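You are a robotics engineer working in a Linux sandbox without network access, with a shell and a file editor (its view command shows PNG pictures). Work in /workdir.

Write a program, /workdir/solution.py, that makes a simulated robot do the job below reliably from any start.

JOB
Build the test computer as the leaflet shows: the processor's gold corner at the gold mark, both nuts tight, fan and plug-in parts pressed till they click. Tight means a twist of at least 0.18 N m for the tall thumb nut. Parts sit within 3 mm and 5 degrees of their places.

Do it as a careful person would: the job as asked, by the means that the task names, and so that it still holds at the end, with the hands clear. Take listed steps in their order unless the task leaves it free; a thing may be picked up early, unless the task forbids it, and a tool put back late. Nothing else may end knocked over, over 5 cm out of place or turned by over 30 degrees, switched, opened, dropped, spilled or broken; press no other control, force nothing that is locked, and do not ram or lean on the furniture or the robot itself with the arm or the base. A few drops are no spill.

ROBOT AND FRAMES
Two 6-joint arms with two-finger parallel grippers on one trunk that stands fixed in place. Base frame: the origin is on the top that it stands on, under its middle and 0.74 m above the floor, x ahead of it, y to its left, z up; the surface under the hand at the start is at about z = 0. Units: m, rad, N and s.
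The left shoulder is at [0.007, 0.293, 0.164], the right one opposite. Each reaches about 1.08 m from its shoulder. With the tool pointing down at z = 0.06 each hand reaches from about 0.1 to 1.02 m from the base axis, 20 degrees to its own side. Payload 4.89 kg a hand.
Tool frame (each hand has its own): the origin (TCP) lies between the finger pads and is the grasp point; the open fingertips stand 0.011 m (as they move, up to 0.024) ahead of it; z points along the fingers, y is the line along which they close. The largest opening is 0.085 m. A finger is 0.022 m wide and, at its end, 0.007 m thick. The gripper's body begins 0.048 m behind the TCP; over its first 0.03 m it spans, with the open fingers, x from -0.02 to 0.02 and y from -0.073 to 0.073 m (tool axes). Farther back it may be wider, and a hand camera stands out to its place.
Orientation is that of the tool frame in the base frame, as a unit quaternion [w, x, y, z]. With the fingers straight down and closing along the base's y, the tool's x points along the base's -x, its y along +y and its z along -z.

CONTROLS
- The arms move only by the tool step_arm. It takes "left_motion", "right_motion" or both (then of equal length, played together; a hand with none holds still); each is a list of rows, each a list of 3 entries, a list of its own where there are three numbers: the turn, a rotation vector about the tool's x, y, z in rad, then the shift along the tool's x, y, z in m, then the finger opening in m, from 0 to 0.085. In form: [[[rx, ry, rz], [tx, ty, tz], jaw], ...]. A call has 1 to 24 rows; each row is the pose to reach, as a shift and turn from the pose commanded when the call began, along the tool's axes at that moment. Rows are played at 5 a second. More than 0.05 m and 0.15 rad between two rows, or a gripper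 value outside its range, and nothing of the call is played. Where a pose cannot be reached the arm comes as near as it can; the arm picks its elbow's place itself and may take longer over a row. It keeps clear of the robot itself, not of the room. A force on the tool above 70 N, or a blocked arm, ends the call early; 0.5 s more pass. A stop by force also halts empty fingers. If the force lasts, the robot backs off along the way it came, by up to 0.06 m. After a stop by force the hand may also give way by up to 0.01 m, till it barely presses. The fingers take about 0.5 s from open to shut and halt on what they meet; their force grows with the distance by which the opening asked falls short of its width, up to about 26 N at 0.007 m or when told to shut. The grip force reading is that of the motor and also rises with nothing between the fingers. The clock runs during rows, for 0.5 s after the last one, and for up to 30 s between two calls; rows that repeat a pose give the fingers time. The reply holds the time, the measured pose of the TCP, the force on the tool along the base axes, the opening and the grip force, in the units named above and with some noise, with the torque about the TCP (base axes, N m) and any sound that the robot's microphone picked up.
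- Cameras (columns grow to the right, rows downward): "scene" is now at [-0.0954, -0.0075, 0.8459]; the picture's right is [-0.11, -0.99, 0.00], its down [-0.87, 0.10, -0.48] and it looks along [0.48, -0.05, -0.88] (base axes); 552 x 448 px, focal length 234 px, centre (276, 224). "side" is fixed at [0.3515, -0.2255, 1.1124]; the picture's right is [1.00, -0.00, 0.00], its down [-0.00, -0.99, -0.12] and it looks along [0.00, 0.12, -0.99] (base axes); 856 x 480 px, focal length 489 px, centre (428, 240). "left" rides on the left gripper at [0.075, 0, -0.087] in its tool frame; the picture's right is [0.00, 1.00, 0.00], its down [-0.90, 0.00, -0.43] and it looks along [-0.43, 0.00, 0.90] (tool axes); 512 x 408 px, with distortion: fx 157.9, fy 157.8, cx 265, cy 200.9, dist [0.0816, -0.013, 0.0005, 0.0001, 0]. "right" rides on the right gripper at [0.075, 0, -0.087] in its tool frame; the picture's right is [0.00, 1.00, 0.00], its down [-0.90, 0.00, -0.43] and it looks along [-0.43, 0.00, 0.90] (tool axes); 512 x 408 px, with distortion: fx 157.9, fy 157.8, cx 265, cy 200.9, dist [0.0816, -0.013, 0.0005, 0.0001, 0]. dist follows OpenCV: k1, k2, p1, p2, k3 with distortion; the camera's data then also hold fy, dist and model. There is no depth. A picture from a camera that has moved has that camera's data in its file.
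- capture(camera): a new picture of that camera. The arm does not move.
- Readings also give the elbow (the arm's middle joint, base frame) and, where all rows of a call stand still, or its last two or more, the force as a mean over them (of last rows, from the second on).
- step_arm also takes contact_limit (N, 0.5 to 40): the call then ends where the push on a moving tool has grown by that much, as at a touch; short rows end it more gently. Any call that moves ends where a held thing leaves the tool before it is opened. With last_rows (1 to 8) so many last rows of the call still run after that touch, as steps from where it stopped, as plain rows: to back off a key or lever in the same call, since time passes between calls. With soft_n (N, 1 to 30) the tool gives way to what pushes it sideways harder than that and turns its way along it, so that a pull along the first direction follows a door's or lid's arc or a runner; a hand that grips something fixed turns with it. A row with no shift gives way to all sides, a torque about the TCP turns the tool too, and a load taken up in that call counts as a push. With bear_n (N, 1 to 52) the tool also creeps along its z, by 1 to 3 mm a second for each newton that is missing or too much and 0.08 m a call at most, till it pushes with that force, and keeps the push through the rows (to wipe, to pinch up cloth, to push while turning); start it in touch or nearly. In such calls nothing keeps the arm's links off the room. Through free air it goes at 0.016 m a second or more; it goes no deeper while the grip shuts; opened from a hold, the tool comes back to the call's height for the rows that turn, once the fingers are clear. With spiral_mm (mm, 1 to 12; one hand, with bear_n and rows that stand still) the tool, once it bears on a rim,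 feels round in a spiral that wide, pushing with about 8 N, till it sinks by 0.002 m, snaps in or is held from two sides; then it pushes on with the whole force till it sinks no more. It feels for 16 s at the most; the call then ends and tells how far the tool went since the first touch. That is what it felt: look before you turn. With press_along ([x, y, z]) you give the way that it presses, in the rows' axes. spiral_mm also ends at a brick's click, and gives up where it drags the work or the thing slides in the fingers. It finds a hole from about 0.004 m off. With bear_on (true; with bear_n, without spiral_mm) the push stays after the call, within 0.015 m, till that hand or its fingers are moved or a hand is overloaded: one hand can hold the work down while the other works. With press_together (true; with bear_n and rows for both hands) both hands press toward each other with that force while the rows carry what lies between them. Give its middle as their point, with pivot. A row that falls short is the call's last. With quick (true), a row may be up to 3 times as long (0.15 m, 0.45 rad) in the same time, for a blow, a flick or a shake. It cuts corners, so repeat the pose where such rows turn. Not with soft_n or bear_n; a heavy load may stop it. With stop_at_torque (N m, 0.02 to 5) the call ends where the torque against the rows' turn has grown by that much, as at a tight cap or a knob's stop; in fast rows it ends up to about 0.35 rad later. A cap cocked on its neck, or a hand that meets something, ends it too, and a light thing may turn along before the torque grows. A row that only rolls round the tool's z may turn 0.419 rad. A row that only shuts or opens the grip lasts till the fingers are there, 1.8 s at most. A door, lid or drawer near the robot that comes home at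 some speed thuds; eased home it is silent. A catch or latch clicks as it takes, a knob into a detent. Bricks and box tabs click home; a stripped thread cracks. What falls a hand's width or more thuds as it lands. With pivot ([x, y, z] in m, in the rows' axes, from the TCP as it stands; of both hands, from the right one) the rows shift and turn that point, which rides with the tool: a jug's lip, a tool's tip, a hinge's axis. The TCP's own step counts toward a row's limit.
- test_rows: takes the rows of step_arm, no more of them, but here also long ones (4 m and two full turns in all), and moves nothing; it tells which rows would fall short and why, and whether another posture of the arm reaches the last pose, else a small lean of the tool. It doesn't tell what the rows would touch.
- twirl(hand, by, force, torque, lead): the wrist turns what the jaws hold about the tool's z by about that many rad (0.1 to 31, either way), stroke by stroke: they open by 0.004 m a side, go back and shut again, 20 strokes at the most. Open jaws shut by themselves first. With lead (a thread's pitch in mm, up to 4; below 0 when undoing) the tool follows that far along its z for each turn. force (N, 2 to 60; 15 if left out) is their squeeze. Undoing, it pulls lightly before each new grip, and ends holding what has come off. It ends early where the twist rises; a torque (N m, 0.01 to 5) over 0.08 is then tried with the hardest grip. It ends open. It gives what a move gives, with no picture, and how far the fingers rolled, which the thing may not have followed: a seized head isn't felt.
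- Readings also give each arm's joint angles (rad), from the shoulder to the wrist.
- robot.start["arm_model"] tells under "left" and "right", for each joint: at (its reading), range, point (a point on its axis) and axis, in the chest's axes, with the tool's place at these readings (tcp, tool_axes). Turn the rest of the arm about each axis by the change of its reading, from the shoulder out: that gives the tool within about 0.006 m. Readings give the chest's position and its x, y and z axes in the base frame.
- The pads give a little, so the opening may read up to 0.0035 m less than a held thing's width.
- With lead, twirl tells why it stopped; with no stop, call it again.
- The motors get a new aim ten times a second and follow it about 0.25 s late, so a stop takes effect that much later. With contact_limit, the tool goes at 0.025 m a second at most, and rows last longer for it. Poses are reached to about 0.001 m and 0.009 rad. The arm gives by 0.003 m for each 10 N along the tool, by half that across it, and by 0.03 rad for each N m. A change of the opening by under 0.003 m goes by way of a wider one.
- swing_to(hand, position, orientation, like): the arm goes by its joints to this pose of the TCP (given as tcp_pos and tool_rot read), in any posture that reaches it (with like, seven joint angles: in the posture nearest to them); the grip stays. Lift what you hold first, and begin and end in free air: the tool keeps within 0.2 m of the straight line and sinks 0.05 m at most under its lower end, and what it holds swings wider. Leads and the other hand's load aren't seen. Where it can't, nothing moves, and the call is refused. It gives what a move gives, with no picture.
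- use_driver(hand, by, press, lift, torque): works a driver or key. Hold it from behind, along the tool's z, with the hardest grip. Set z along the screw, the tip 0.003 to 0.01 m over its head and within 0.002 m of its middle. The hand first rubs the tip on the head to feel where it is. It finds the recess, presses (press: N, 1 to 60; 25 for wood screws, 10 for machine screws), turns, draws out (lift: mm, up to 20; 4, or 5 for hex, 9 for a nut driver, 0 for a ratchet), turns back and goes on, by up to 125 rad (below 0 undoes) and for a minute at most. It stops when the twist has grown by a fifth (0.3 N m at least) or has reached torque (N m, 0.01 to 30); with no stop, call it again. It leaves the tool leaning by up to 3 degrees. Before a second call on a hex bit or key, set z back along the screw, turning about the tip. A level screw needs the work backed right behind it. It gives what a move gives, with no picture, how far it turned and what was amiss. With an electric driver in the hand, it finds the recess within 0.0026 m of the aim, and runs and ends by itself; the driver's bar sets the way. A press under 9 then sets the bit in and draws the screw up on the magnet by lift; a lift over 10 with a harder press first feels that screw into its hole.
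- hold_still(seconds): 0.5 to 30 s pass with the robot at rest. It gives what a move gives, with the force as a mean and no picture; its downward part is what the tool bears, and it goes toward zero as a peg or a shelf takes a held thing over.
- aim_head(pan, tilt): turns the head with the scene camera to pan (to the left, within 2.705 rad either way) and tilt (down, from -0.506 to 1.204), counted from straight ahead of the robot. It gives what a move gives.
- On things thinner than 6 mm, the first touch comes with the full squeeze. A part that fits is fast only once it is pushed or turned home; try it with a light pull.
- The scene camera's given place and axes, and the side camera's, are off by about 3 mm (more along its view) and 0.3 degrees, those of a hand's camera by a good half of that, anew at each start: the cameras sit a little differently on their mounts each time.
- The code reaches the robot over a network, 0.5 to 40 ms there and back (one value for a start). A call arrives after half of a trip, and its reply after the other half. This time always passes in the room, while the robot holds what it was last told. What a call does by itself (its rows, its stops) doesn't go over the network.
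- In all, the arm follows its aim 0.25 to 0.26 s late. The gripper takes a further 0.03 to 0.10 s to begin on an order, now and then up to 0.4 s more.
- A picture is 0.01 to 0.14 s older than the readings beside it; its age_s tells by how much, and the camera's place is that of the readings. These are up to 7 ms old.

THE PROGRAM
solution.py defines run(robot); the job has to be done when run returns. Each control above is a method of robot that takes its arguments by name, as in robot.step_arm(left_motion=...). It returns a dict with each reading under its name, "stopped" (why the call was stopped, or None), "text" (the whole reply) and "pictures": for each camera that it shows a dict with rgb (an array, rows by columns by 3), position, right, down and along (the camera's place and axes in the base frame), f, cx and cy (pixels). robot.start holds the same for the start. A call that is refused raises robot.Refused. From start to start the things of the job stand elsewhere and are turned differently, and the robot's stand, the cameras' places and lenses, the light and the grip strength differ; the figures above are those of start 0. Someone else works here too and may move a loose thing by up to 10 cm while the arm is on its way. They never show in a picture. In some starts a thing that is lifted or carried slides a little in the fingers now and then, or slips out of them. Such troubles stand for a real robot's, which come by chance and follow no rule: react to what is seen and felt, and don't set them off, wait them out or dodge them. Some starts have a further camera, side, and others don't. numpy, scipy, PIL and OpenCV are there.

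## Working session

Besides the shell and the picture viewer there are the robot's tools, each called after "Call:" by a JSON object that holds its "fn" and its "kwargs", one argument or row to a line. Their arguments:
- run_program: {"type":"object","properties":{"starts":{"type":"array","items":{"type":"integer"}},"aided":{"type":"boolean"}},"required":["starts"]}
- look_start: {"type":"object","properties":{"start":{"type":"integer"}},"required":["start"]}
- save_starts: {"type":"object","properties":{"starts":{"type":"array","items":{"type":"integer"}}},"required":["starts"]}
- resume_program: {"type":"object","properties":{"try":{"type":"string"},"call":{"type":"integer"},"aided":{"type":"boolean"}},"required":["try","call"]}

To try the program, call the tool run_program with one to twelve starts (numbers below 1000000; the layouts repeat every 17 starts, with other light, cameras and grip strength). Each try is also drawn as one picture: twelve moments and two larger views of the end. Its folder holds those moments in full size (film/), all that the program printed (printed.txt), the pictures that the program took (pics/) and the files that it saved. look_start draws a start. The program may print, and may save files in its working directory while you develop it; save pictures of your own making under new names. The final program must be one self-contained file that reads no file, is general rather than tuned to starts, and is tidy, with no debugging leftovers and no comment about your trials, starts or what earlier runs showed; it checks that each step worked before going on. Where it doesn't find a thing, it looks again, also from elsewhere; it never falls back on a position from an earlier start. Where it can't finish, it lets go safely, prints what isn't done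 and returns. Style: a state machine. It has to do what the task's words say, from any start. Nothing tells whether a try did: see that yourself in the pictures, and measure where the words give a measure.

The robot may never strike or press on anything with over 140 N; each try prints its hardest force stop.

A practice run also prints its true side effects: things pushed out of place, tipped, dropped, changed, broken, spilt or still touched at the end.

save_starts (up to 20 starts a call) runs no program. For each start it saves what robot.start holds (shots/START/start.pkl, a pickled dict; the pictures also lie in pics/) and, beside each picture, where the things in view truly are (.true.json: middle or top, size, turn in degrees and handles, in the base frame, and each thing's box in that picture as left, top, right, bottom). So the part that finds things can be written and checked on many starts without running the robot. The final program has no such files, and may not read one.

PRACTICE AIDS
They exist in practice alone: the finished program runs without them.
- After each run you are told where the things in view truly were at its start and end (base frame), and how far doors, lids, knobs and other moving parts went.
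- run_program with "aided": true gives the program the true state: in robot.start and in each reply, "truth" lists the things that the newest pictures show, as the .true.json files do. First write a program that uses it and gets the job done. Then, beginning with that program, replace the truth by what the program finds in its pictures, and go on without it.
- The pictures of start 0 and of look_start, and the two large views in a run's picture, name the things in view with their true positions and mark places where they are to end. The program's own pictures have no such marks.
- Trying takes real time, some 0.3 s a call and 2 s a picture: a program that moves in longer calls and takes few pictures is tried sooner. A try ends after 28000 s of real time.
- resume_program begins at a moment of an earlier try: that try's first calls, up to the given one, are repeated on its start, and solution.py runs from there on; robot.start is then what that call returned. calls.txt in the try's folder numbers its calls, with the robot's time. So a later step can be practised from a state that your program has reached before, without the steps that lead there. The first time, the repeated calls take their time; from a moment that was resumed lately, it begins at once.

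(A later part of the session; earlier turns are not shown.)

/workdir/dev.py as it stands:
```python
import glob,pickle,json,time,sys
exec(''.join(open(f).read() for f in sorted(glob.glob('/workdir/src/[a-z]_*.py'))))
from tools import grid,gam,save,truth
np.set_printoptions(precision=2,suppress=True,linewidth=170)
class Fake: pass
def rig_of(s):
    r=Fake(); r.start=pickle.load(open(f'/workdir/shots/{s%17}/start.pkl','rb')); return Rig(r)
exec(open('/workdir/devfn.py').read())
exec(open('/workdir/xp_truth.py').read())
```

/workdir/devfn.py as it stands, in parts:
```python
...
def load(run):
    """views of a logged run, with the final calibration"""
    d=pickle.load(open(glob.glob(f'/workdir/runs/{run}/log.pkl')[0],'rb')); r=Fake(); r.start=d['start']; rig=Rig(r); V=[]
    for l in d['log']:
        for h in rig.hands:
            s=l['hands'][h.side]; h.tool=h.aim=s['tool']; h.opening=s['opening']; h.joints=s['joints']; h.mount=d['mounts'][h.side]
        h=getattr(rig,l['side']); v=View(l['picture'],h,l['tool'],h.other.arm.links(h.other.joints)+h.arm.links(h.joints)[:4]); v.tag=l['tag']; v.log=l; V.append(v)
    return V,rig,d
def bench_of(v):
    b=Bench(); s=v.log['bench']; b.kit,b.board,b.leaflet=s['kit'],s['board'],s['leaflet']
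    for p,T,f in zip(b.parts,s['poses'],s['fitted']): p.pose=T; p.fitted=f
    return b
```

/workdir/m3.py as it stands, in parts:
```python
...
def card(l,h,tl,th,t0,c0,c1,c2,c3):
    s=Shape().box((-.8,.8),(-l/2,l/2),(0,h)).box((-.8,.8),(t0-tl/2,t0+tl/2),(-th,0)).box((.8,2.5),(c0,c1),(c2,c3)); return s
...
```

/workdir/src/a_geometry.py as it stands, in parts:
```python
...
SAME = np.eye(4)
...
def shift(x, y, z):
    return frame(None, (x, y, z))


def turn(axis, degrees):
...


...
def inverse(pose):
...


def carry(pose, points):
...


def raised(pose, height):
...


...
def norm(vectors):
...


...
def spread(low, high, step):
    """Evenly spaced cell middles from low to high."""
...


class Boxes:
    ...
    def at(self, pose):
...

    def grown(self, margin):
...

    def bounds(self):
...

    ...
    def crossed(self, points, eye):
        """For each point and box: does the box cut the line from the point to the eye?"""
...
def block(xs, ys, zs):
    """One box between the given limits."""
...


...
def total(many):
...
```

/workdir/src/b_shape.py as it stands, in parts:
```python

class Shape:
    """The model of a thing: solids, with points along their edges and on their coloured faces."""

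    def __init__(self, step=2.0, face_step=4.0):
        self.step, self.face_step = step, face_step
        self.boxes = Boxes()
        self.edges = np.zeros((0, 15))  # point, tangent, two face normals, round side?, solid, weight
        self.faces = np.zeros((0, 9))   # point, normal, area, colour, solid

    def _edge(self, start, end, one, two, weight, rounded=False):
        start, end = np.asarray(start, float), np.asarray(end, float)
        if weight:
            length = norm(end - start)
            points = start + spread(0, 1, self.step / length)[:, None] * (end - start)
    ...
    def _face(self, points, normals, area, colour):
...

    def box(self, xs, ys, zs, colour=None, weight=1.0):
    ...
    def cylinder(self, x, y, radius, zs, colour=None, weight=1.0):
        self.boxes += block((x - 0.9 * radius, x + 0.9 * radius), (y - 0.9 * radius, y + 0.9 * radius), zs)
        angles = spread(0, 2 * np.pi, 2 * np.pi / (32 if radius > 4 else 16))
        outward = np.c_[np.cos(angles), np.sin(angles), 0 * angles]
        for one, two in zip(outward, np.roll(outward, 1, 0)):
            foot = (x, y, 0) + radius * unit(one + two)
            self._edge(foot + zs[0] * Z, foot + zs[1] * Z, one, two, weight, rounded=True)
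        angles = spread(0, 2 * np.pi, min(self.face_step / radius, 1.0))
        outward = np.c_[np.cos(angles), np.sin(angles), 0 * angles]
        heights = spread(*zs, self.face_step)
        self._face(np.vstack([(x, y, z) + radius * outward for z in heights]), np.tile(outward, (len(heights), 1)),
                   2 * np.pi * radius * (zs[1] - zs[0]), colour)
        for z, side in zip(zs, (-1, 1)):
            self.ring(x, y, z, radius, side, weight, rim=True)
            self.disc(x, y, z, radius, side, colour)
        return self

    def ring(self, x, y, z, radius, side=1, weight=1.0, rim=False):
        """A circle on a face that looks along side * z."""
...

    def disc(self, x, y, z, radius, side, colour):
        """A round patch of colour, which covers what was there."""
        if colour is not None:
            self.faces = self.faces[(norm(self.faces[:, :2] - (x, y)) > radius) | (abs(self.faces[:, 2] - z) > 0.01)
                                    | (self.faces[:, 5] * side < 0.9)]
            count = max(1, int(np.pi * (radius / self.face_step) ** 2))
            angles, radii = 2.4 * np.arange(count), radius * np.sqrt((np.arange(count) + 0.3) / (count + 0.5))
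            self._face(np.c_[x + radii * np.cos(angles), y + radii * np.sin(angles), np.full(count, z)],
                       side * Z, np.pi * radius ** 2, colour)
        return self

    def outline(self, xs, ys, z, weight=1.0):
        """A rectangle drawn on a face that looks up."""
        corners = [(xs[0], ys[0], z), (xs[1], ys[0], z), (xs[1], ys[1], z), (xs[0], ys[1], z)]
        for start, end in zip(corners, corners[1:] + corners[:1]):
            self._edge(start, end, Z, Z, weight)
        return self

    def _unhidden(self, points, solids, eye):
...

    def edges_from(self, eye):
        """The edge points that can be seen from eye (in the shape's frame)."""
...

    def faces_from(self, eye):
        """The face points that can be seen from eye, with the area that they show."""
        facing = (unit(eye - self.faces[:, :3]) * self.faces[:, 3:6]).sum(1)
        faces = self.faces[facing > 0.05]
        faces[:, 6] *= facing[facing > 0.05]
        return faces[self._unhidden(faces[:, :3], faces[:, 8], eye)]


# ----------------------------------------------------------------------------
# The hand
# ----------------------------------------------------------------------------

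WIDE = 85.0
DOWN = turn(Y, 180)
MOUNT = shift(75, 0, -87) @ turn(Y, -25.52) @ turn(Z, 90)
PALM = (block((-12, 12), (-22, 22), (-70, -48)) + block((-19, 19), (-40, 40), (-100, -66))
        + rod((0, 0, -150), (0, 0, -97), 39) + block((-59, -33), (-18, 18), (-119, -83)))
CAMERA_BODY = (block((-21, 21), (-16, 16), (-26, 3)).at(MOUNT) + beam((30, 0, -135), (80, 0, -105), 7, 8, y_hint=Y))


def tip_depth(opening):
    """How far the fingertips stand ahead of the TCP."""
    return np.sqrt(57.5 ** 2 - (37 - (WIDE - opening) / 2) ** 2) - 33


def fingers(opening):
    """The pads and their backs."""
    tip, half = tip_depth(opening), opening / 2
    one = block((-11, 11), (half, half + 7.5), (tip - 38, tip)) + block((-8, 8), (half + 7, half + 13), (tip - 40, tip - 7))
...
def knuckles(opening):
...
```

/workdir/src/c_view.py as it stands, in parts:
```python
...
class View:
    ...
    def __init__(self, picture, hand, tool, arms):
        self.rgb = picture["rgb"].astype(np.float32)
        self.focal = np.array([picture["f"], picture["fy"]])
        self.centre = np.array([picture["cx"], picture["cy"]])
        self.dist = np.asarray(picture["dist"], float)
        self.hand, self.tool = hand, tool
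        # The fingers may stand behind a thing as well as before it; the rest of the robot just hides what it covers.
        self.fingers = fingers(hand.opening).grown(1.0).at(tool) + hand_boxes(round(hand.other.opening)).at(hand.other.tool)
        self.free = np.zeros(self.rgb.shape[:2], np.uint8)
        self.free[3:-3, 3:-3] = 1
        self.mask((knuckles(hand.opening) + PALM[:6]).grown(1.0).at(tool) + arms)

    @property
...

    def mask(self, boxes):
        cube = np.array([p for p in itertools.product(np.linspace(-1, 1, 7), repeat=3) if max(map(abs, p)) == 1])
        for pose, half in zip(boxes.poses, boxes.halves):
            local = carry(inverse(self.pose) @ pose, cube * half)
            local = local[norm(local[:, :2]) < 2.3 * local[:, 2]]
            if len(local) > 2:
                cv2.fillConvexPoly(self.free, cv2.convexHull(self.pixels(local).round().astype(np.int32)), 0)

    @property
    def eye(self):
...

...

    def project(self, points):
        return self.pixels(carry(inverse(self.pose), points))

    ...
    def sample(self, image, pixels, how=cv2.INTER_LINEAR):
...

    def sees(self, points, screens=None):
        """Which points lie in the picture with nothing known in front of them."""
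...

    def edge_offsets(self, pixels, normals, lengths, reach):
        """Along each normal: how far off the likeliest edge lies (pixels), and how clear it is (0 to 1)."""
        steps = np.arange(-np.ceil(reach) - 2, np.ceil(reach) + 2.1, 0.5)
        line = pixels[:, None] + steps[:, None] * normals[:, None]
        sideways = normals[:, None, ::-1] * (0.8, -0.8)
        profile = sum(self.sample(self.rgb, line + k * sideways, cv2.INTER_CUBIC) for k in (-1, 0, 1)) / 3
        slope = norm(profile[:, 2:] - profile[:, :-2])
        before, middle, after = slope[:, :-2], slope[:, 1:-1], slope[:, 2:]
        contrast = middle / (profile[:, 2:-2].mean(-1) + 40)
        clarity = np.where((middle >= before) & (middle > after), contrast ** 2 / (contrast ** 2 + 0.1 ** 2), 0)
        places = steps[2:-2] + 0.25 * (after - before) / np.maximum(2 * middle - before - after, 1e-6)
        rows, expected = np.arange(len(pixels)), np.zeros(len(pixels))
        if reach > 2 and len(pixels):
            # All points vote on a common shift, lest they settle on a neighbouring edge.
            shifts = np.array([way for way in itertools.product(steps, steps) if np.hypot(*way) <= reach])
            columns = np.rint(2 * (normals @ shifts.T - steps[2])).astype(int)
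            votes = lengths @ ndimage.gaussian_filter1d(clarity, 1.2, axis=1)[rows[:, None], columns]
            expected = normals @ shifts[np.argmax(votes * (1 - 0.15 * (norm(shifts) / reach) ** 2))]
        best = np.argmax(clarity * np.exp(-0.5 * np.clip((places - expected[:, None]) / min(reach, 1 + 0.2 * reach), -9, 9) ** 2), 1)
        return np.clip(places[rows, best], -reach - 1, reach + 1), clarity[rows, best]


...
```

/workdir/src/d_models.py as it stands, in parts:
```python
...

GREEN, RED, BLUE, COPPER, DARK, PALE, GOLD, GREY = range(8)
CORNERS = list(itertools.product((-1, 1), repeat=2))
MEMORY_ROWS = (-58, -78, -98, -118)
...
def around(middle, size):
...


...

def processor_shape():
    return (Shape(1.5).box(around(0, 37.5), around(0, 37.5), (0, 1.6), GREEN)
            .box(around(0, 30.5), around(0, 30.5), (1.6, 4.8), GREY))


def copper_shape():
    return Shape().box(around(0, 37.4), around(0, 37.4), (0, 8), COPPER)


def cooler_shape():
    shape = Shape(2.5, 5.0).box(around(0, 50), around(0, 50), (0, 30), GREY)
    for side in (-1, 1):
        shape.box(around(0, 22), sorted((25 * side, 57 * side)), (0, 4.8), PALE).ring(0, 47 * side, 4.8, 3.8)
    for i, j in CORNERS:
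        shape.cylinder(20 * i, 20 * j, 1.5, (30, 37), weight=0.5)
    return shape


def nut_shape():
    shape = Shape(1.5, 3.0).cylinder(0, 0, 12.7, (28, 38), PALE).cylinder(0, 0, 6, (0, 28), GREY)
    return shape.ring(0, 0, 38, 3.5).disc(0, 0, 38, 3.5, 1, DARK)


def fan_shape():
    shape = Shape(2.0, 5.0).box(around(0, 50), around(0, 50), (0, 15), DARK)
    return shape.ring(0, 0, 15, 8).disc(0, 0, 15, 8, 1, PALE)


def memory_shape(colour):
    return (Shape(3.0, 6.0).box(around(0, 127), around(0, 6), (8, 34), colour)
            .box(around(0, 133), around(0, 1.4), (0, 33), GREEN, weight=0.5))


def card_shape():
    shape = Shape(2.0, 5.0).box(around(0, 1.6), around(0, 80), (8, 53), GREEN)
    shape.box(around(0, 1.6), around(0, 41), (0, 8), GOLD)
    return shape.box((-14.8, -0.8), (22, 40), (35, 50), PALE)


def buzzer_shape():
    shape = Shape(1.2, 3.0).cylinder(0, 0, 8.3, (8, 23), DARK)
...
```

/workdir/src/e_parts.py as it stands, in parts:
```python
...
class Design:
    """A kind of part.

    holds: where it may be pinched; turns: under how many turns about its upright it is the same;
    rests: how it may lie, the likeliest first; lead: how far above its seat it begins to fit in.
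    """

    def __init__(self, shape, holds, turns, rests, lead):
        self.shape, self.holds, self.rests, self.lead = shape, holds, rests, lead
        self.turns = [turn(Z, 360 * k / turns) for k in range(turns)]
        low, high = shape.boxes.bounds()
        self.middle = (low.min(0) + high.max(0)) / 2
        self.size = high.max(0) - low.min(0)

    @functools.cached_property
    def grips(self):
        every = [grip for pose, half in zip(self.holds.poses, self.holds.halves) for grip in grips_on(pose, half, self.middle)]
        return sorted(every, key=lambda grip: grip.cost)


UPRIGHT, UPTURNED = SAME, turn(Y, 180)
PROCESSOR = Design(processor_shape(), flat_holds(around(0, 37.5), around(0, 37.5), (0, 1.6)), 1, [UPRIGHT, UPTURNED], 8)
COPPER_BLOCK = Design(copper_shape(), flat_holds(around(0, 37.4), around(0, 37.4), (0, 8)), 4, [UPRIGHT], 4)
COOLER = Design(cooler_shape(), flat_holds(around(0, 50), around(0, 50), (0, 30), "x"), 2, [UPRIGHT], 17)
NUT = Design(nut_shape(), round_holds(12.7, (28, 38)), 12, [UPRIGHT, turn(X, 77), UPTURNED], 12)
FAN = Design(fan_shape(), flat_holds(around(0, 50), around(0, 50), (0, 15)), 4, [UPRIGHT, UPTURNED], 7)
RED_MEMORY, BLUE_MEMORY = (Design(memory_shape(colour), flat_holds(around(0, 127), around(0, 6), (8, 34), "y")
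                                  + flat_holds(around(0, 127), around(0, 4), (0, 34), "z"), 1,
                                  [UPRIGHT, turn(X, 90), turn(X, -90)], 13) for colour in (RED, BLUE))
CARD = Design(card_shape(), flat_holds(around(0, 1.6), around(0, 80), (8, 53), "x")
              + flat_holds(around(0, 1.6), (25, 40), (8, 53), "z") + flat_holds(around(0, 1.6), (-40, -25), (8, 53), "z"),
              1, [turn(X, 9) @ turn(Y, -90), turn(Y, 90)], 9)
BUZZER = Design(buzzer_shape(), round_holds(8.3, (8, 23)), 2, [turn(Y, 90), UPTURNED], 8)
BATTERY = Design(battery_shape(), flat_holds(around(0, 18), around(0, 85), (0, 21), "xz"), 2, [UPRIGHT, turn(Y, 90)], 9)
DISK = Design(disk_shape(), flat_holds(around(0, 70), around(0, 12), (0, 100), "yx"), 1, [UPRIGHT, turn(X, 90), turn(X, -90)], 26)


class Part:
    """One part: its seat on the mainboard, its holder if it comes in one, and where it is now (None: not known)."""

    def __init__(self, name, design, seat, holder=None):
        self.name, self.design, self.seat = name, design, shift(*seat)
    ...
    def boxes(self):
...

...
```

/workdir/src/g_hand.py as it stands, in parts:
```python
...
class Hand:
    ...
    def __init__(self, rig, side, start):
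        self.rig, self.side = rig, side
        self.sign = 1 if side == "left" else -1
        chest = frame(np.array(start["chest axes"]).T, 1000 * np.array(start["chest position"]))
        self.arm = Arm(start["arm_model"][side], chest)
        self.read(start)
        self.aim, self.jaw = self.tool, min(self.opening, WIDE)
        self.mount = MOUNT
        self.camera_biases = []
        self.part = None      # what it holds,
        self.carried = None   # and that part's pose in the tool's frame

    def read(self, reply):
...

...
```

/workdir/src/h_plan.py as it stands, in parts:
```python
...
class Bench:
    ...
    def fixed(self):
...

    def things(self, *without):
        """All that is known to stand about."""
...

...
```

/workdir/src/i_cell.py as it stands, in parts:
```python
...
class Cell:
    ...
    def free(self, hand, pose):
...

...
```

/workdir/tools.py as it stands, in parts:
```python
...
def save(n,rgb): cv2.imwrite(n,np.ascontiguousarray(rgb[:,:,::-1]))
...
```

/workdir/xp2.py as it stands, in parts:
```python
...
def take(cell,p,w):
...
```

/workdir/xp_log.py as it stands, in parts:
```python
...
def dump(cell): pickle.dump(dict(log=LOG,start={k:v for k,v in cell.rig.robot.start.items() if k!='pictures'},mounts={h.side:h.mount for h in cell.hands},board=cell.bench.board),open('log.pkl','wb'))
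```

View /workdir/v/a.png

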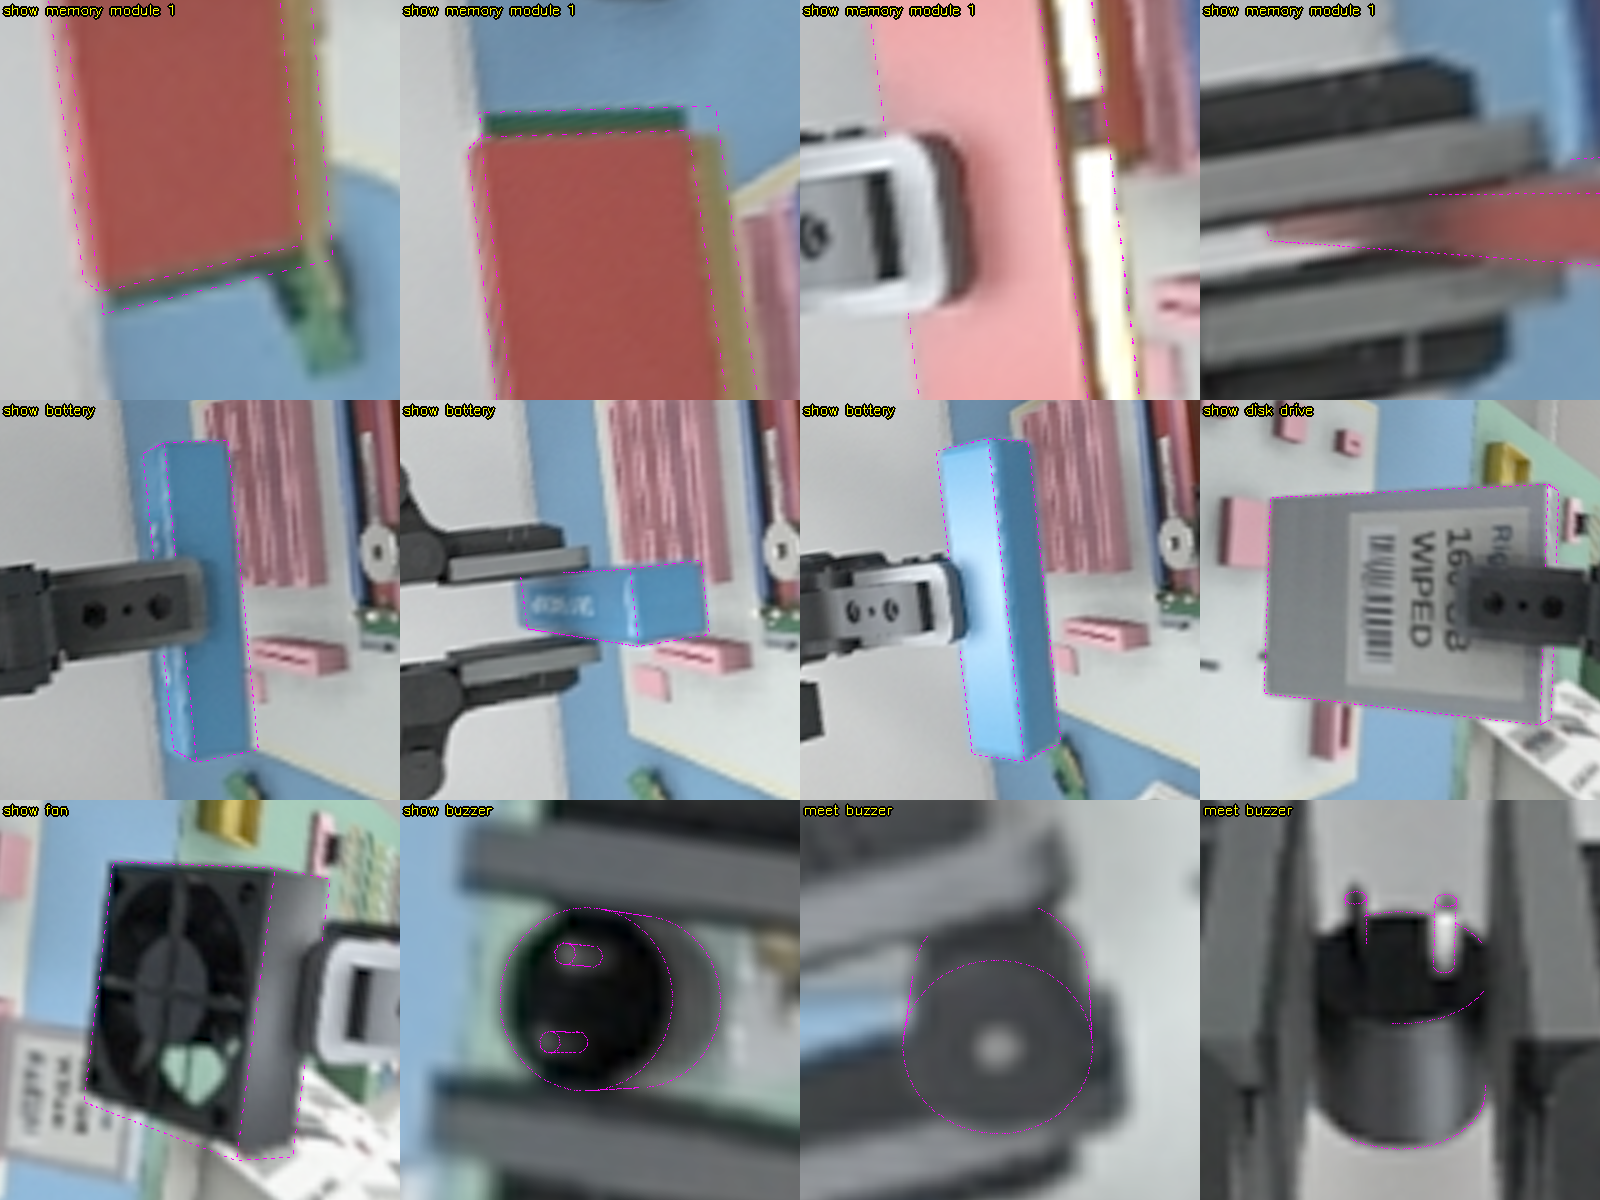

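```bash
cd /workdir && cat > q4.py <<'E'
from dev import *
TT=pickle.load(open('truths.pkl','rb'))
print({t['name']:t.get('size') for t in TT[0]})
rows={}
for s in (0,2,5,6,7,10,11,13,14,15):
    V,rig,d=load(f'006_start{s}'); b=bench_of(V[3]); W=[v for v in V if v.tag in('survey','first')]
    def col(P,hand=None,W=W):
        P=np.array(P,float); out=[]
        for v in W:
            if v.hand is hand:
                ok=v.sees(P,b.things()[:0])&(norm((P-v.eye)[:,:2])<0.8*(v.eye[2]-P[:,2])); out+=list(v.sample(v.rgb,v.project(P))[ok])
        return np.array(out).reshape(-1,3)
    K=lambda P: carry(b.kit,P)
    g=lambda xs,ys,z: K([(x,y,z) for x in xs for y in ys])
    line=[]
    for h in rig.hands:
        w=np.median(col(g(range(130,190,10),range(-360,361,20),8),h),0); line.append(w)
        bat=[p for p in b.parts if p.name=='battery'][0]; fan=[p for p in b.parts if p.name=='fan'][0]; card=[p for p in b.parts if 'card' in p.name][0]; buz=[p for p in b.parts if 'buz' in p.name][0]
        S=dict(table=g([-140,210],range(-400,400,40),0),pink=g([140,135],[-330,-310],12.3),pcb=g([-50,0,70],[70,80,-10,0],20),red=g(range(-60,40,10),[-230,-270],41),blue=g(range(-60,40,10),[-190,-310],41),
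           copper=g([-70,-60],[255,265],26),gold=g([-65-11.5],[190+11.5],23),cpu=g([-55,-75],[178],23),bat=carry(bat.pose,[(x,y,19) for x in (-4,4) for y in (-35,-30,30,35)]),fan=carry(fan.pose,[(x,y,15) for x in (-14,14) for y in (-10,10)]),buz=[buz.middle],card=[card.middle+(x,y,0) for x in(-9,0,9) for y in (-9,0,9)])
        for k,P in S.items():
            c=col(P,h)
            if len(c): c=c/w+.05; rows.setdefault(k,[]).append(np.median(np.c_[np.log(c[:,0]/c[:,1]),np.log(c[:,2]/c[:,1]),c.mean(1)-.05],0))
    v=[v for v in V if v.tag=='first']; est=[]
    for x in v:
        p=x.rgb[x.free>0]; m=p.min(1); est.append(np.median(p[m>np.percentile(m,75)],0).round())
    print(s,*[w.round() for w in line],*est)
for k,r in rows.items(): r=np.array(r); print(k,len(r),np.median(r,0),r.min(0),r.max(0))
E
python3 q4.py
```

```text
{'salvaged processor': [0.038, 0.038, 0.005], 'copper block': [0.038, 0.038, 0.008], 'finned cooler': [0.114, 0.05, 0.037], 'backup battery': [0.085, 0.018, 0.021], 'tall thumb nut': [0.026, 0.026, 0.038], 'cooling fan': [0.05, 0.05, 0.015], 'memory module': [0.006, 0.133, 0.034], 'network card': [0.08, 0.017, 0.053], 'buzzer': [0.017, 0.017, 0.023], 'disk drive': [0.012, 0.07, 0.1], 'leaflet': [0.42, 0.193, 0.265], 'computer kitting board': [0.76, 0.3, 0.032]}
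0 [169. 177. 174.] [184. 191. 190.] [183. 187. 183.] [171. 174. 175.]
2 [167. 174. 169.] [151. 153. 150.] [169. 174. 167.] [147. 146. 140.]
5 [141. 143. 138.] [146. 146. 141.] [148. 149. 142.] [141. 144. 138.]
6 [141. 143. 148.] [132. 132. 134.] [142. 146. 146.] [127. 126. 128.]
7 [154. 153. 142.] [147. 141. 130.] [147. 143. 131.] [141. 134. 123.]
10 [138. 143. 137.] [170. 164. 155.] [138. 140. 136.] [171. 167. 157.]
11 [166. 156. 142.] [146. 145. 128.] [172. 159. 144.] [141. 140. 124.]
13 [128. 131. 125.] [140. 141. 138.] [133. 134. 125.] [131. 129. 126.]
14 [141. 138. 126.] [131. 124. 112.] [152. 154. 133.] [138. 133. 117.]
15 [196. 189. 166.] [191. 182. 166.] [187. 175. 166.] [182. 171. 153.]
table 20 [-0.29  0.24  0.7 ] [-0.32  0.2   0.6 ] [-0.28  0.25  0.78]
pcb 20 [-0.45 -0.24  0.42] [-0.58 -0.3   0.35] [-0.26 -0.14  0.59]
copper 10 [ 0.46 -0.43  0.81] [ 0.28 -0.45  0.45] [ 0.49 -0.37  0.98]
gold 10 [ 0.15 -0.62  0.91] [ 0.12 -0.75  0.86] [ 0.18 -0.51  1.12]
cpu 15 [0.   0.02 1.11] [-0.02 -0.01  1.01] [0.02 0.03 1.37]
fan 10 [-0.02  0.08  0.21] [-0.04  0.06  0.15] [0.03 0.12 0.26]
buz 12 [-0.    0.05  0.33] [-0.06  0.03  0.25] [0.01 0.09 0.39]
pink 10 [0.37 0.09 0.89] [ 0.17 -0.39  0.74] [0.38 0.09 0.94]
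red 10 [ 0.61 -0.02  0.57] [ 0.55 -0.05  0.5 ] [0.69 0.   0.6 ]
blue 10 [-0.26  0.38  0.58] [-0.3   0.34  0.53] [-0.22  0.4   0.64]
bat 12 [-0.55  0.33  0.76] [-0.62  0.26  0.45] [-0.47  0.34  0.85]
card 14 [-0.48 -0.32  0.38] [-0.89 -0.45  0.2 ] [-0.2  -0.08  0.76]
```

```bash
cd /workdir && python3 - <<'E'
s=open('src/b_shape.py').read()
s=s.replace('''class Shape:
    """The model of a thing: solids, with points along their edges and on their coloured faces."""

    def __init__(self, step=2.0, face_step=4.0):
        self.step, self.face_step = step, face_step
''','''# Colours as the logarithms of red and blue over green, with the grey of the kitting board as neutral.
HUES = [(-0.5, -0.32), (0.62, -0.02), (-0.27, 0.44), (-0.56, 0.33), (0.47, -0.45), (0.13, -0.5), (0.33, 0.08), (-0.28, 0.22), (0, 0)]
GREEN, RED, BLUE, CYAN, COPPER, GOLD, PINK, TABLE, GREY, DARK = range(10)
DIRECTIONS = np.array([(np.sqrt(1 - z * z) * np.cos(2.4 * k), np.sqrt(1 - z * z) * np.sin(2.4 * k), z)
                       for k, z in enumerate(spread(-1, 1, 0.0125))], np.float32)


class Shape:
    """The model of a thing: solids, with points along their edges and on their coloured faces."""

    def __init__(self, step=2.0, face_step=2.5):
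        self.step, self.face_step = step, face_step
''')
old=s[s.index("    def disc(self"):s.index("    def outline(")]
s=s.replace(old,'''    def paint(self, xs, ys, zs, colour, weight=1.0):
        """Give the faces within these limits another colour."""
        inside = block(xs, ys, zs).distances(self.faces[:, :3])[:, 0] <= 0
        self.faces[inside, 6] *= weight
        self.faces[inside, 7] = colour
        return self

''')
s=s.replace('''        for z, side in zip(zs, (-1, 1)):
            self.ring(x, y, z, radius, side, weight, rim=True)
            self.disc(x, y, z, radius, side, colour)
''','''        count = max(1, int(np.pi * (radius / self.face_step) ** 2))
        angles, radii = 2.4 * np.arange(count), radius * np.sqrt((np.arange(count) + 0.3) / (count + 0.5))
        for z, side in zip(zs, (-1, 1)):
            self.ring(x, y, z, radius, side, weight, rim=True)
            self._face(np.c_[x + radii * np.cos(angles), y + radii * np.sin(angles), np.full(count, z)],
                       side * Z, np.pi * radius ** 2, colour)
''')
s=s.replace('''        return faces[self._unhidden(faces[:, :3], faces[:, 8], eye)]
''','''        return faces[self._unhidden(faces[:, :3], faces[:, 8], eye)]

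    @functools.cached_property
    def size(self):
        low, high = self.boxes.bounds()
        return high.max(0) - low.min(0)

    @functools.cached_property
    def middle(self):
        return self.boxes.bounds()[0].min(0) + self.size / 2

    @functools.lru_cache(maxsize=None)
    def sketch(self, direction, count):
        """So many edge points and face points as seen from one of the directions, and the length and area they stand for."""
        sight = DIRECTIONS[direction]
        eye = self.middle + sight * (170 + max(self.size) / 2)
        edges, faces = self.edges_from(eye), self.faces_from(eye)
        lengths, areas = np.cumsum(edges[:, 14] * norm(np.cross(edges[:, 3:6], sight))), np.cumsum(faces[:, 6])
        edges, faces = (points[np.searchsorted(sums, spread(0, 1, 1 / count) * sums[-1])]
                        for points, sums in ((edges, lengths), (faces, areas)))
        points = np.r_[edges[:, :3], edges[:, :3] + edges[:, 3:6], faces[:, :3]].T.astype(np.float32)
        return points, faces[:, 7].astype(np.int32), lengths[-1], areas[-1]
''')
open('src/b_shape.py','w').write(s)

s=open('src/d_models.py').read()
s=s.replace("GREEN, RED, BLUE, COPPER, DARK, PALE, GOLD, GREY = range(8)\n","").replace("PALE","GREY")
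a=s.index("def processor_shape")
s=s[:a]+'''def processor_shape():
    shape = Shape(1.5, 1.5).box(around(0, 37.5), around(0, 37.5), (0, 1.6), GREEN)
    return shape.box(around(0, 30.5), around(0, 30.5), (1.6, 4.8), GREY).paint((-15, -9), (9, 15), (4, 5), GOLD, 8)


def copper_shape():
    return Shape().box(around(0, 37.4), around(0, 37.4), (0, 8), COPPER)


def cooler_shape():
    shape = Shape(2.5, 5.0).box(around(0, 50), around(0, 50), (0, 30), GREY)
    for side in (-1, 1):
        shape.box(around(0, 22), sorted((25 * side, 57 * side)), (0, 4.8), GREY).ring(0, 47 * side, 4.8, 3.8)
    for i, j in CORNERS:
        shape.cylinder(20 * i, 20 * j, 1.5, (30, 37), weight=0.5)
    return shape


def nut_shape():
    shape = Shape(1.5).cylinder(0, 0, 12.7, (28, 38), GREY).cylinder(0, 0, 6, (0, 28), GREY)
    return shape.ring(0, 0, 38, 3.5, weight=2)


def fan_shape():
    shape = Shape().box(around(0, 50), around(0, 50), (0, 15), DARK)
    return shape.ring(0, 0, 15, 8.4).paint((-6.5, 6.5), (-6.5, 6.5), (14.9, 16), GREY, 2)


def memory_shape(colour):
    shape = Shape(3.0, 4.0).box(around(0, 126), around(0, 5.8), (5.5, 33.2), colour)
    shape.box(around(0, 133.4), around(0, 1.3), (5, 32), weight=0.5)
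    return shape.box(around(0, 126), around(0, 1.3), (0, 5), GOLD, weight=0.5)


def card_shape():
    shape = Shape().box(around(0, 1.6), around(0, 80), (8, 53), GREEN)
    shape.box(around(0, 1.6), around(0, 41), (0, 8), GOLD)
    return shape.box((-14.8, -0.8), (22, 40), (35, 50), GREY)


def buzzer_shape():
    shape = Shape(1.2, 2.0).cylinder(0, 0, 8.2, (7.5, 22.5), DARK)
    return shape.cylinder(0, 3.85, 0.9, (0, 7.5)).cylinder(0, -3.85, 0.9, (0, 7.5))


def battery_shape():
    return Shape(2.5, 4.0).box(around(0, 17.5), around(0, 84.2), (0, 18.2), CYAN)


def disk_shape():
    return Shape(3.0, 6.0).box(around(0, 69), around(0, 11.8), (0.5, 99.3), GREY)
'''
open('src/d_models.py','w').write(s)

s=open('src/e_parts.py').read()
s=s.replace('''        low, high = shape.boxes.bounds()
        self.middle = (low.min(0) + high.max(0)) / 2
        self.size = high.max(0) - low.min(0)
''','''        self.middle, self.size = shape.middle, shape.size
''')
open('src/e_parts.py','w').write(s)

s=open('src/c_view.py').read()
s=s.replace('''    def edge_offsets(''','''    @functools.cached_property
    def colours(self):
        """For each pixel, how well it has each of the colours."""
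        rgb = cv2.GaussianBlur(self.rgb, (0, 0), 0.7) / self.hand.white.astype(np.float32) + 0.05
        red, blue = np.log(rgb[..., 0] / rgb[..., 1]), np.log(rgb[..., 2] / rgb[..., 1])
        squares = np.dstack([(red - one) ** 2 + (blue - two) ** 2 for one, two in HUES])
        shares = np.exp((squares.min(-1, keepdims=True) - squares) / 0.02)
        shares /= shares.sum(-1, keepdims=True)
        dark = np.clip((0.6 - rgb.max(-1)) / 0.2, 0, 1) * np.clip(1.6 - np.hypot(red, blue) / 0.22, 0, 1)
        return (np.dstack([shares * (1 - dark[..., None]), dark]) * self.clear[..., None]).astype(np.float16)

    @functools.cached_property
    def clear(self):
        """Where no part of the robot is in the picture."""
        return self.masked(self.free, self.fingers)

    @functools.lru_cache(maxsize=60)
    def grain(self, blur):
        """The way that edges run near each pixel, as a complex number with the doubled angle."""
        across, down = (cv2.Sobel(self.rgb, cv2.CV_32F, *order) / 8 for order in ((1, 0), (0, 1)))
        field = ((down - 1j * across) ** 2).sum(-1) / (self.rgb.mean(-1) + 40) ** 2
        strength = abs(field) + 1e-9
        field *= (strength / cv2.dilate(strength, None)) ** 2 / (strength + 0.045 ** 2) * self.clear
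        field = 1.7 * blur * ndimage.gaussian_filter(field, blur)
        return (field / np.maximum(abs(field), 1)).astype(np.complex64)

    def edge_offsets(''')
s=s.replace('''        self.free = np.zeros(self.rgb.shape[:2], np.uint8)
        self.free[3:-3, 3:-3] = 1
        self.mask((knuckles(hand.opening) + PALM[:6]).grown(1.0).at(tool) + arms)
''','''        inner = np.pad(np.ones(np.subtract(self.rgb.shape[:2], 6), np.uint8), 3)
        self.free = self.masked(inner, (knuckles(hand.opening) + PALM[:6]).grown(1.0).at(tool) + arms)
''').replace('''    def mask(self, boxes):
''','''    def masked(self, image, boxes):
        image = image.copy()
''').replace('''cv2.fillConvexPoly(self.free, cv2.convexHull(self.pixels(local).round().astype(np.int32)), 0)
''','''cv2.fillConvexPoly(image, cv2.convexHull(self.pixels(local).round().astype(np.int32)), 0)
        return image
''')
s=s.replace('''    def project(self, points):''','''    def cells(self, local):
        """Like pixels, but quick and rough: whole columns and rows, for coordinates that run along the second axis."""
        scale = 1 / np.maximum(local[:, 2], 1)
        x, y = local[:, 0] * scale, local[:, 1] * scale
        square = np.minimum(x * x + y * y, 4.5)
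        scale = (1 + square * (float(self.dist[0]) + float(self.dist[1]) * square)) * float(self.focal.mean())
        x, y = x * scale + float(self.centre[0] + 0.5), y * scale + float(self.centre[1] + 0.5)
        height, width = self.free.shape
        return x + 1j * y, np.clip(y, 0, height - 1).astype(np.int32) * width + np.clip(x, 0, width - 1).astype(np.int32)

    def project(self, points):''')
open('src/c_view.py','w').write(s)
s=open('src/g_hand.py').read()
s=s.replace("        self.camera_biases = []\n","        self.white = None     # how the kitting board's grey looks to its camera\n        self.camera_biases = []\n")
open('src/g_hand.py','w').write(s)
s=open('devfn.py').read()
s=s.replace("    return V,rig,d\n","    for v in V:\n        if v.tag=='first': v.hand.white=v.grey()\n    return V,rig,d\n")
open('devfn.py','w').write(s)
s=open('src/c_view.py').read()
s=s.replace('''    @functools.cached_property
    def colours(''','''    def grey(self):
        """The colour of the pale things in a wide view."""
        pixels = self.rgb[self.free > 0]
        return np.median(pixels[pixels.min(1) > np.percentile(pixels.min(1), 75)], 0)

    @functools.cached_property
    def colours(''')
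open('src/c_view.py','w').write(s)
E
cat > src/f_find.py <<'E'


# ----------------------------------------------------------------------------
# Finding things
# ----------------------------------------------------------------------------

CHANCE = np.random.default_rng(0)


def likeness(shape, poses, views, blur, count, screens=None):
    """For each of many poses: how much the views look as if the shape were there. About 1 is a good likeness."""
    middles = poses[:, :3, :3] @ shape.middle + poses[:, :3, 3]
    _, _, usual_length, usual_area = shape.sketch(int(np.argmax(abs(DIRECTIONS) @ (1 / shape.size))), count)
    evidence, weights = np.zeros(len(poses)), np.full(len(poses), 0.05)
    for view in views:
        distances = norm(middles - view.eye)
        chosen = np.nonzero((distances < 330 + max(shape.size)) & ((middles - view.eye) @ view.pose[:3, 2] > 0.45 * distances))[0]
        if screens is not None and len(chosen):
            chosen = chosen[~screens.crossed(middles[chosen], view.eye).any(1)]
        for some in np.array_split(chosen, len(chosen) // 1000 + 1) if len(chosen) else []:
            local = (inverse(view.pose) @ poses[some])[:, :3].astype(np.float32)
            sights = np.einsum("ni,nij->nj", view.eye - middles[some], poses[some, :3, :3])
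            directions, which = np.unique(np.argmax(sights.astype(np.float32) @ DIRECTIONS.T, 1), return_inverse=True)
            points, colours, lengths, areas = (np.array(many)[which] for many in zip(*(shape.sketch(k, count) for k in directions)))
            spots, cells = view.cells(local[:, :, :3] @ points + local[:, :, 3:])
            along = (spots[:, count:2 * count] - spots[:, :count]) ** 2
            edges = (view.grain(blur).take(cells[:, :count]) * along.conj()).real / (abs(along) + 1e-6)
            faces = view.colours.take(cells[:, 2 * count:] * view.colours.shape[2] + colours).astype(np.float32)
            edges_seen, faces_seen = view.clear.take(cells[:, :count]).mean(1), view.clear.take(cells[:, 2 * count:]).mean(1)
            weight = (200 / distances[some]) ** 2 * edges_seen
            evidence[some] += weight * (1.6 * (edges.mean(1) - 0.1 * edges_seen) * np.sqrt(lengths / usual_length)
                                        + (faces.mean(1) - 0.6 * faces_seen) * np.sqrt(areas / usual_area))
            weights[some] += weight * edges_seen
    return evidence / weights


def jiggled(poses, pivot, slack, axes):
    """Each pose shifted and turned by chance about its own pivot point, along the given axes."""
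    steps = CHANCE.normal(size=(len(poses), 2, 3)) * np.reshape(slack, (2, 3)) * CHANCE.uniform(0.2, 1.3, (len(poses), 2, 1))
    moved = poses.copy()
    moved[:, :3, :3] = Rotation.from_rotvec(steps[:, 1] @ axes.T, degrees=True).as_matrix() @ poses[:, :3, :3]
    moved[:, :3, 3] += (poses[:, :3, :3] - moved[:, :3, :3]) @ pivot + steps[:, 0] @ axes.T
    return moved


def climb(shape, poses, views, slack, screens=None, axes=SAME[:3, :3], pivot=None):
    """Improve a crowd of poses by ever smaller chance steps. Returns the best likeness and its pose."""
    poses, pivot = np.array(poses), shape.middle if pivot is None else pivot
    for scale, blur, count, keep in ((1, 2.5, 40, 40), (0.6, 1.5, 60, 20), (0.25, 0.9, 90, 8)):
        scores = likeness(shape, poses, views, blur, count, screens)
        for round_ in range(5):
            best = np.argsort(-scores)[:keep]
            young = jiggled(poses[np.resize(best, 8 * keep + 100)], pivot, np.multiply(slack, scale * 0.85 ** round_), axes)
            poses, scores = np.r_[poses[best], young], np.r_[scores[best], likeness(shape, young, views, blur, count, screens)]
    return scores.max(), poses[np.argmax(scores)]


def ground(points, things):
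    """How high the things reach at each of the places."""
    low, high = things.bounds()
    over = ((points[:, None, :2] > low[:, :2]) & (points[:, None, :2] < high[:, :2])).all(-1)
    return np.where(over, high[:, 2], 0).max(1, initial=0)


def lying(design, rest, step):
    """The part in one of its rests at every heading, with its middle over the origin and its lowest point on the ground."""
    shape = design.shape
    pose = rest @ shift(*-shape.middle)
    pose = raised(pose, -shape.boxes.at(pose).bounds()[0][:, 2].min())
    span = 360 / len(design.turns) if abs(rest[2, 2]) > 0.99 else 360
    return np.array([turn(Z, yaw) @ pose for yaw in spread(0, span, min(30, 130 * step / max(shape.size)))])


def search(design, views, things, places, rests, wanted):
    """The likeliest poses of a part that lies at one of the places (a grid), each with its likeness."""
    shape, step = design.shape, norm(places[1] - places[0])
    places = np.c_[places[:, :2], ground(places, things)]
    middles, main = places + (0, 0, 0.6 * min(shape.size)), np.bincount(shape.faces[:, 7].astype(int), shape.faces[:, 6]).argmax()
    hints = np.zeros((2, len(places)))
    for view in views:
        busy = np.minimum(1, 8 * cv2.blur(abs(view.grain(0.9)), (21, 21)))
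        tinted = np.minimum(1, 1.5 * cv2.blur(view.colours[..., main].astype(np.float32), (9, 9)))
        hints += view.sample(np.dstack([busy * tinted, view.clear]).astype(np.float32), view.project(middles)).T \
            / norm(middles - view.eye) ** 3
    places = places[np.argsort(-hints[0] / (hints[1] + 1e-9))[:400 + len(places) // 12]]
    headings = np.concatenate([lying(design, rest, step) for rest in rests])
    poses = np.tile(headings, (len(places), 1, 1))
    poses[:, :3, 3] += np.repeat(places, len(headings), 0)
    scores = likeness(shape, poses, views, 2.5, 20)
    middles, found = poses[:, :3, :3] @ shape.middle + poses[:, :3, 3], []
    for _ in range(wanted):
        top = middles[np.argmax(scores)]
        near = np.nonzero(norm(middles - top) < 10 + 0.15 * max(shape.size))[0]
        crowd = poses[near[np.argsort(-scores[near])[:300]]]
        screens = things.near(top, 150)
        found.append(climb(shape, crowd, views, (4, 4, 5, 10, 10, 10), screens[screens.distances(np.array([top]))[0] > 10]))
        scores[near] = -np.inf
    return sorted(found, key=lambda pair: -pair[0])


def grid_of(xs, ys, step):
    return np.array([(x, y, 0) for x in spread(*xs, step) for y in spread(*ys, step)])
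E
cat > t_find.py <<'E'
from dev import *
import sys
starts=[int(a) for a in sys.argv[1:]] or (0,2,5,6,7,10,11,13,14,15)
out={}
for s in starts:
    V,rig,d=load(f'006_start{s}'); b=bench_of(V[3]); W=[v for v in V if v.tag in('survey','board')]; seen=set()
    for p in b.parts:
        if p.holder is None and p.design not in seen:
            seen.add(p.design); t=time.time(); true=[q.middle for q in b.parts if q.design is p.design]
            things=b.fixed()+total(q.boxes for q in b.parts if q.holder is not None)
            R=search(p.design,W,things,carry(b.kit,grid_of((-290,290),(-500,500),5)),p.design.rests[:2],5); out[s,p.name]=R
            print(s,p.name[:8],'%.1fs'%(time.time()-t),' '.join('%.2f(%.0f)'%(a,min(norm(carry(T,p.design.middle)-m) for m in true)) for a,T in R))
pickle.dump(out,open('found_%s.pkl'%starts[0],'wb'))
E
export OMP_NUM_THREADS=1 OPENBLAS_NUM_THREADS=1; python3 t_find.py 0 2 5 6 7 > v/o1.txt 2>&1 & python3 t_find.py 10 11 13 14 15 > v/o2.txt 2>&1; wait; cat v/o1.txt v/o2.txt
```

```text
0 cooler 9.5s 0.35(192) 0.33(363) 0.30(320) 0.28(428) 0.22(398)
0 nut 1 3.8s 0.70(0) 0.65(124) 0.63(0) 0.52(549) 0.50(70)
0 fan 3.0s 0.74(1) 0.58(2) 0.37(700) 0.25(695) 0.21(403)
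0 network  11.6s 0.70(5) 0.59(4) 0.34(389) 0.23(471) 0.09(39)
0 buzzer 2.2s 0.50(630) 0.40(469) 0.38(473) 0.38(475) 0.34(541)
0 battery 10.8s 0.60(1) 0.32(239) 0.30(246) 0.21(286) 0.19(267)
2 cooler 9.2s 0.56(1) 0.44(583) 0.41(579) 0.30(162) 0.30(34)
2 nut 1 4.5s 0.69(1) 0.59(164) 0.55(118) 0.55(118) 0.53(69)
2 fan 1.9s 0.96(2) 0.76(2) 0.45(737) 0.32(302) 0.29(653)
2 network  9.5s 0.70(3) 0.69(3) 0.58(10) 0.27(406) 0.22(339)
2 buzzer 1.7s 0.72(447) 0.71(378) 0.67(444) 0.65(378) 0.54(331)
2 battery 9.0s 0.57(1) 0.37(120) 0.34(149) 0.34(123) 0.23(167)
5 cooler 9.7s 0.54(2) 0.40(346) 0.31(41) 0.30(282) 0.27(270)
5 nut 1 3.4s 0.65(0) 0.65(124) 0.56(247) 0.53(86) 0.52(62)
5 fan 1.8s 0.82(3) 0.39(786) 0.39(784) 0.35(804) 0.19(742)
5 network  12.6s 0.74(4) 0.53(10) 0.36(534) 0.29(466) 0.20(393)
5 buzzer 1.9s 0.63(711) 0.61(781) 0.39(767) 0.38(762) 0.24(141)
5 battery 8.9s 0.89(3) 0.88(3) 0.36(313) 0.33(313) 0.17(333)
6 cooler 7.8s 0.44(715) 0.43(727) 0.38(3) 0.35(88) 0.31(225)
6 nut 1 3.4s 0.69(2) 0.64(126) 0.64(1) 0.60(177) 0.56(74)
6 fan 1.6s 0.84(3) 0.84(3) 0.40(781) 0.37(781) 0.34(784)
6 network  15.8s 0.57(3) 0.57(3) 0.33(128) 0.21(214) 0.18(227)
6 buzzer 2.1s 0.38(205) 0.37(843) 0.36(842) 0.34(904) 0.34(921)
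6 battery 9.9s 0.99(2) 0.86(4) 0.30(190) 0.27(154) 0.23(184)
7 cooler 9.1s 0.46(674) 0.43(664) 0.31(164) 0.29(127) 0.24(245)
7 nut 1 3.6s 0.72(0) 0.71(0) 0.60(216) 0.52(52) 0.50(569)
7 fan 1.8s 0.73(2) 0.72(2) 0.72(2) 0.35(800) 0.33(801)
7 network  13.0s 0.67(4) 0.58(6) 0.51(19) 0.24(81) 0.22(58)
7 buzzer 2.2s 0.45(121) 0.41(751) 0.41(691) 0.36(751) 0.34(699)
7 battery 11.0s 0.75(1) 0.30(239) 0.28(238) 0.28(239) 0.21(207)
10 cooler 10.4s 0.44(358) 0.43(355) 0.41(3) 0.36(381) 0.34(226)
10 nut 1 4.3s 0.70(1) 0.69(63) 0.64(1) 0.57(191) 0.55(151)
10 fan 2.9s 0.82(3) 0.51(476) 0.51(476) 0.40(487) 0.29(162)
10 network  15.3s 0.61(161) 0.34(216) 0.30(329) 0.24(261) 0.20(190)
10 buzzer 2.0s 0.65(603) 0.62(600) 0.54(452) 0.42(636) 0.40(662)
10 battery 11.0s 0.68(1) 0.33(308) 0.32(299) 0.30(302) 0.16(336)
11 cooler 9.2s 0.53(1) 0.35(332) 0.35(126) 0.24(257) 0.21(152)
11 nut 1 3.0s 0.72(1) 0.67(0) 0.67(140) 0.52(541) 0.49(76)
11 fan 2.1s 0.95(1) 0.91(2) 0.51(411) 0.34(384) 0.34(384)
11 network  11.7s 0.72(4) 0.72(3) 0.28(189) 0.23(141) 0.19(241)
11 buzzer 1.7s 0.57(437) 0.55(437) 0.54(466) 0.51(486) 0.48(64)
11 battery 8.6s 0.92(1) 0.88(1) 0.34(312) 0.33(312) 0.15(306)
13 cooler 9.5s 0.47(754) 0.36(240) 0.31(226) 0.30(245) 0.27(208)
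13 nut 1 2.8s 0.63(140) 0.58(159) 0.54(106) 0.49(585) 0.45(98)
13 fan 1.8s 0.83(1) 0.71(3) 0.45(849) 0.39(785) 0.38(839)
13 network  13.4s 0.62(3) 0.61(2) 0.47(10) 0.34(262) 0.23(249)
13 buzzer 1.8s 0.43(709) 0.43(703) 0.36(756) 0.34(298) 0.33(772)
13 battery 12.3s 0.70(1) 0.35(191) 0.32(190) 0.30(146) 0.20(144)
14 cooler 9.5s 0.67(1) 0.40(21) 0.35(143) 0.32(284) 0.27(119)
14 nut 1 5.9s 0.73(112) 0.70(1) 0.62(187) 0.59(119) 0.58(117)
14 fan 2.8s 0.96(2) 0.96(2) 0.50(714) 0.49(715) 0.39(172)
14 network  14.9s 0.69(3) 0.48(229) 0.35(174) 0.31(231) 0.26(245)
14 buzzer 2.6s 0.62(71) 0.54(772) 0.52(773) 0.47(779) 0.35(131)
14 battery 9.4s 0.73(2) 0.38(264) 0.29(233) 0.18(290) 0.18(252)
15 cooler 7.9s 0.43(685) 0.42(682) 0.34(164) 0.31(4) 0.31(316)
15 nut 1 3.6s 0.72(2) 0.68(126) 0.65(1) 0.60(152) 0.57(64)
15 fan 1.5s 0.80(2) 0.58(510) 0.53(496) 0.33(870) 0.18(250)
15 network  15.1s 0.38(259) 0.36(3) 0.27(287) 0.27(358) 0.26(320)
15 buzzer 1.6s 0.68(597) 0.61(893) 0.61(893) 0.52(590) 0.42(950)
15 battery 11.0s 0.56(1) 0.30(241) 0.26(240) 0.19(241) 0.16(269)
```

```bash
cd /workdir && cat >> devfn.py <<'E'
PAL=np.array([(0,200,0),(255,0,0),(0,0,255),(0,255,255),(255,128,0),(255,255,0),(255,150,200),(90,110,160),(200,200,200),(0,0,0)],np.float32)
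def feat(v,blur=.9):
    g=v.grain(blur); hsv=np.dstack([(np.angle(g)%(2*np.pi))/2/np.pi*180,np.full(g.shape,255),abs(g)*255]).astype(np.uint8)
    return np.hstack([v.rgb.astype(np.uint8),(v.colours.astype(np.float32)@PAL).astype(np.uint8),cv2.cvtColor(hsv,cv2.COLOR_HSV2RGB)])
def bestview(W,P,k=0): return sorted([v for v in W if v.sees(np.array([P]))[0]] or W,key=lambda v:norm(v.eye-P))[k]
E
cat > q5.py <<'E'
from dev import *
V,rig,d=load('006_start13'); W=[v for v in V if v.tag=='survey']
a=[feat(W[i])[:250] for i in (1,2)]
V,rig,d=load('006_start6'); W=[v for v in V if v.tag=='survey']
a+=[feat(W[i])[:250] for i in (3,6)]
save('v/a.png',np.vstack(a))
E
python3 q5.py
```

```text
(no output)
```

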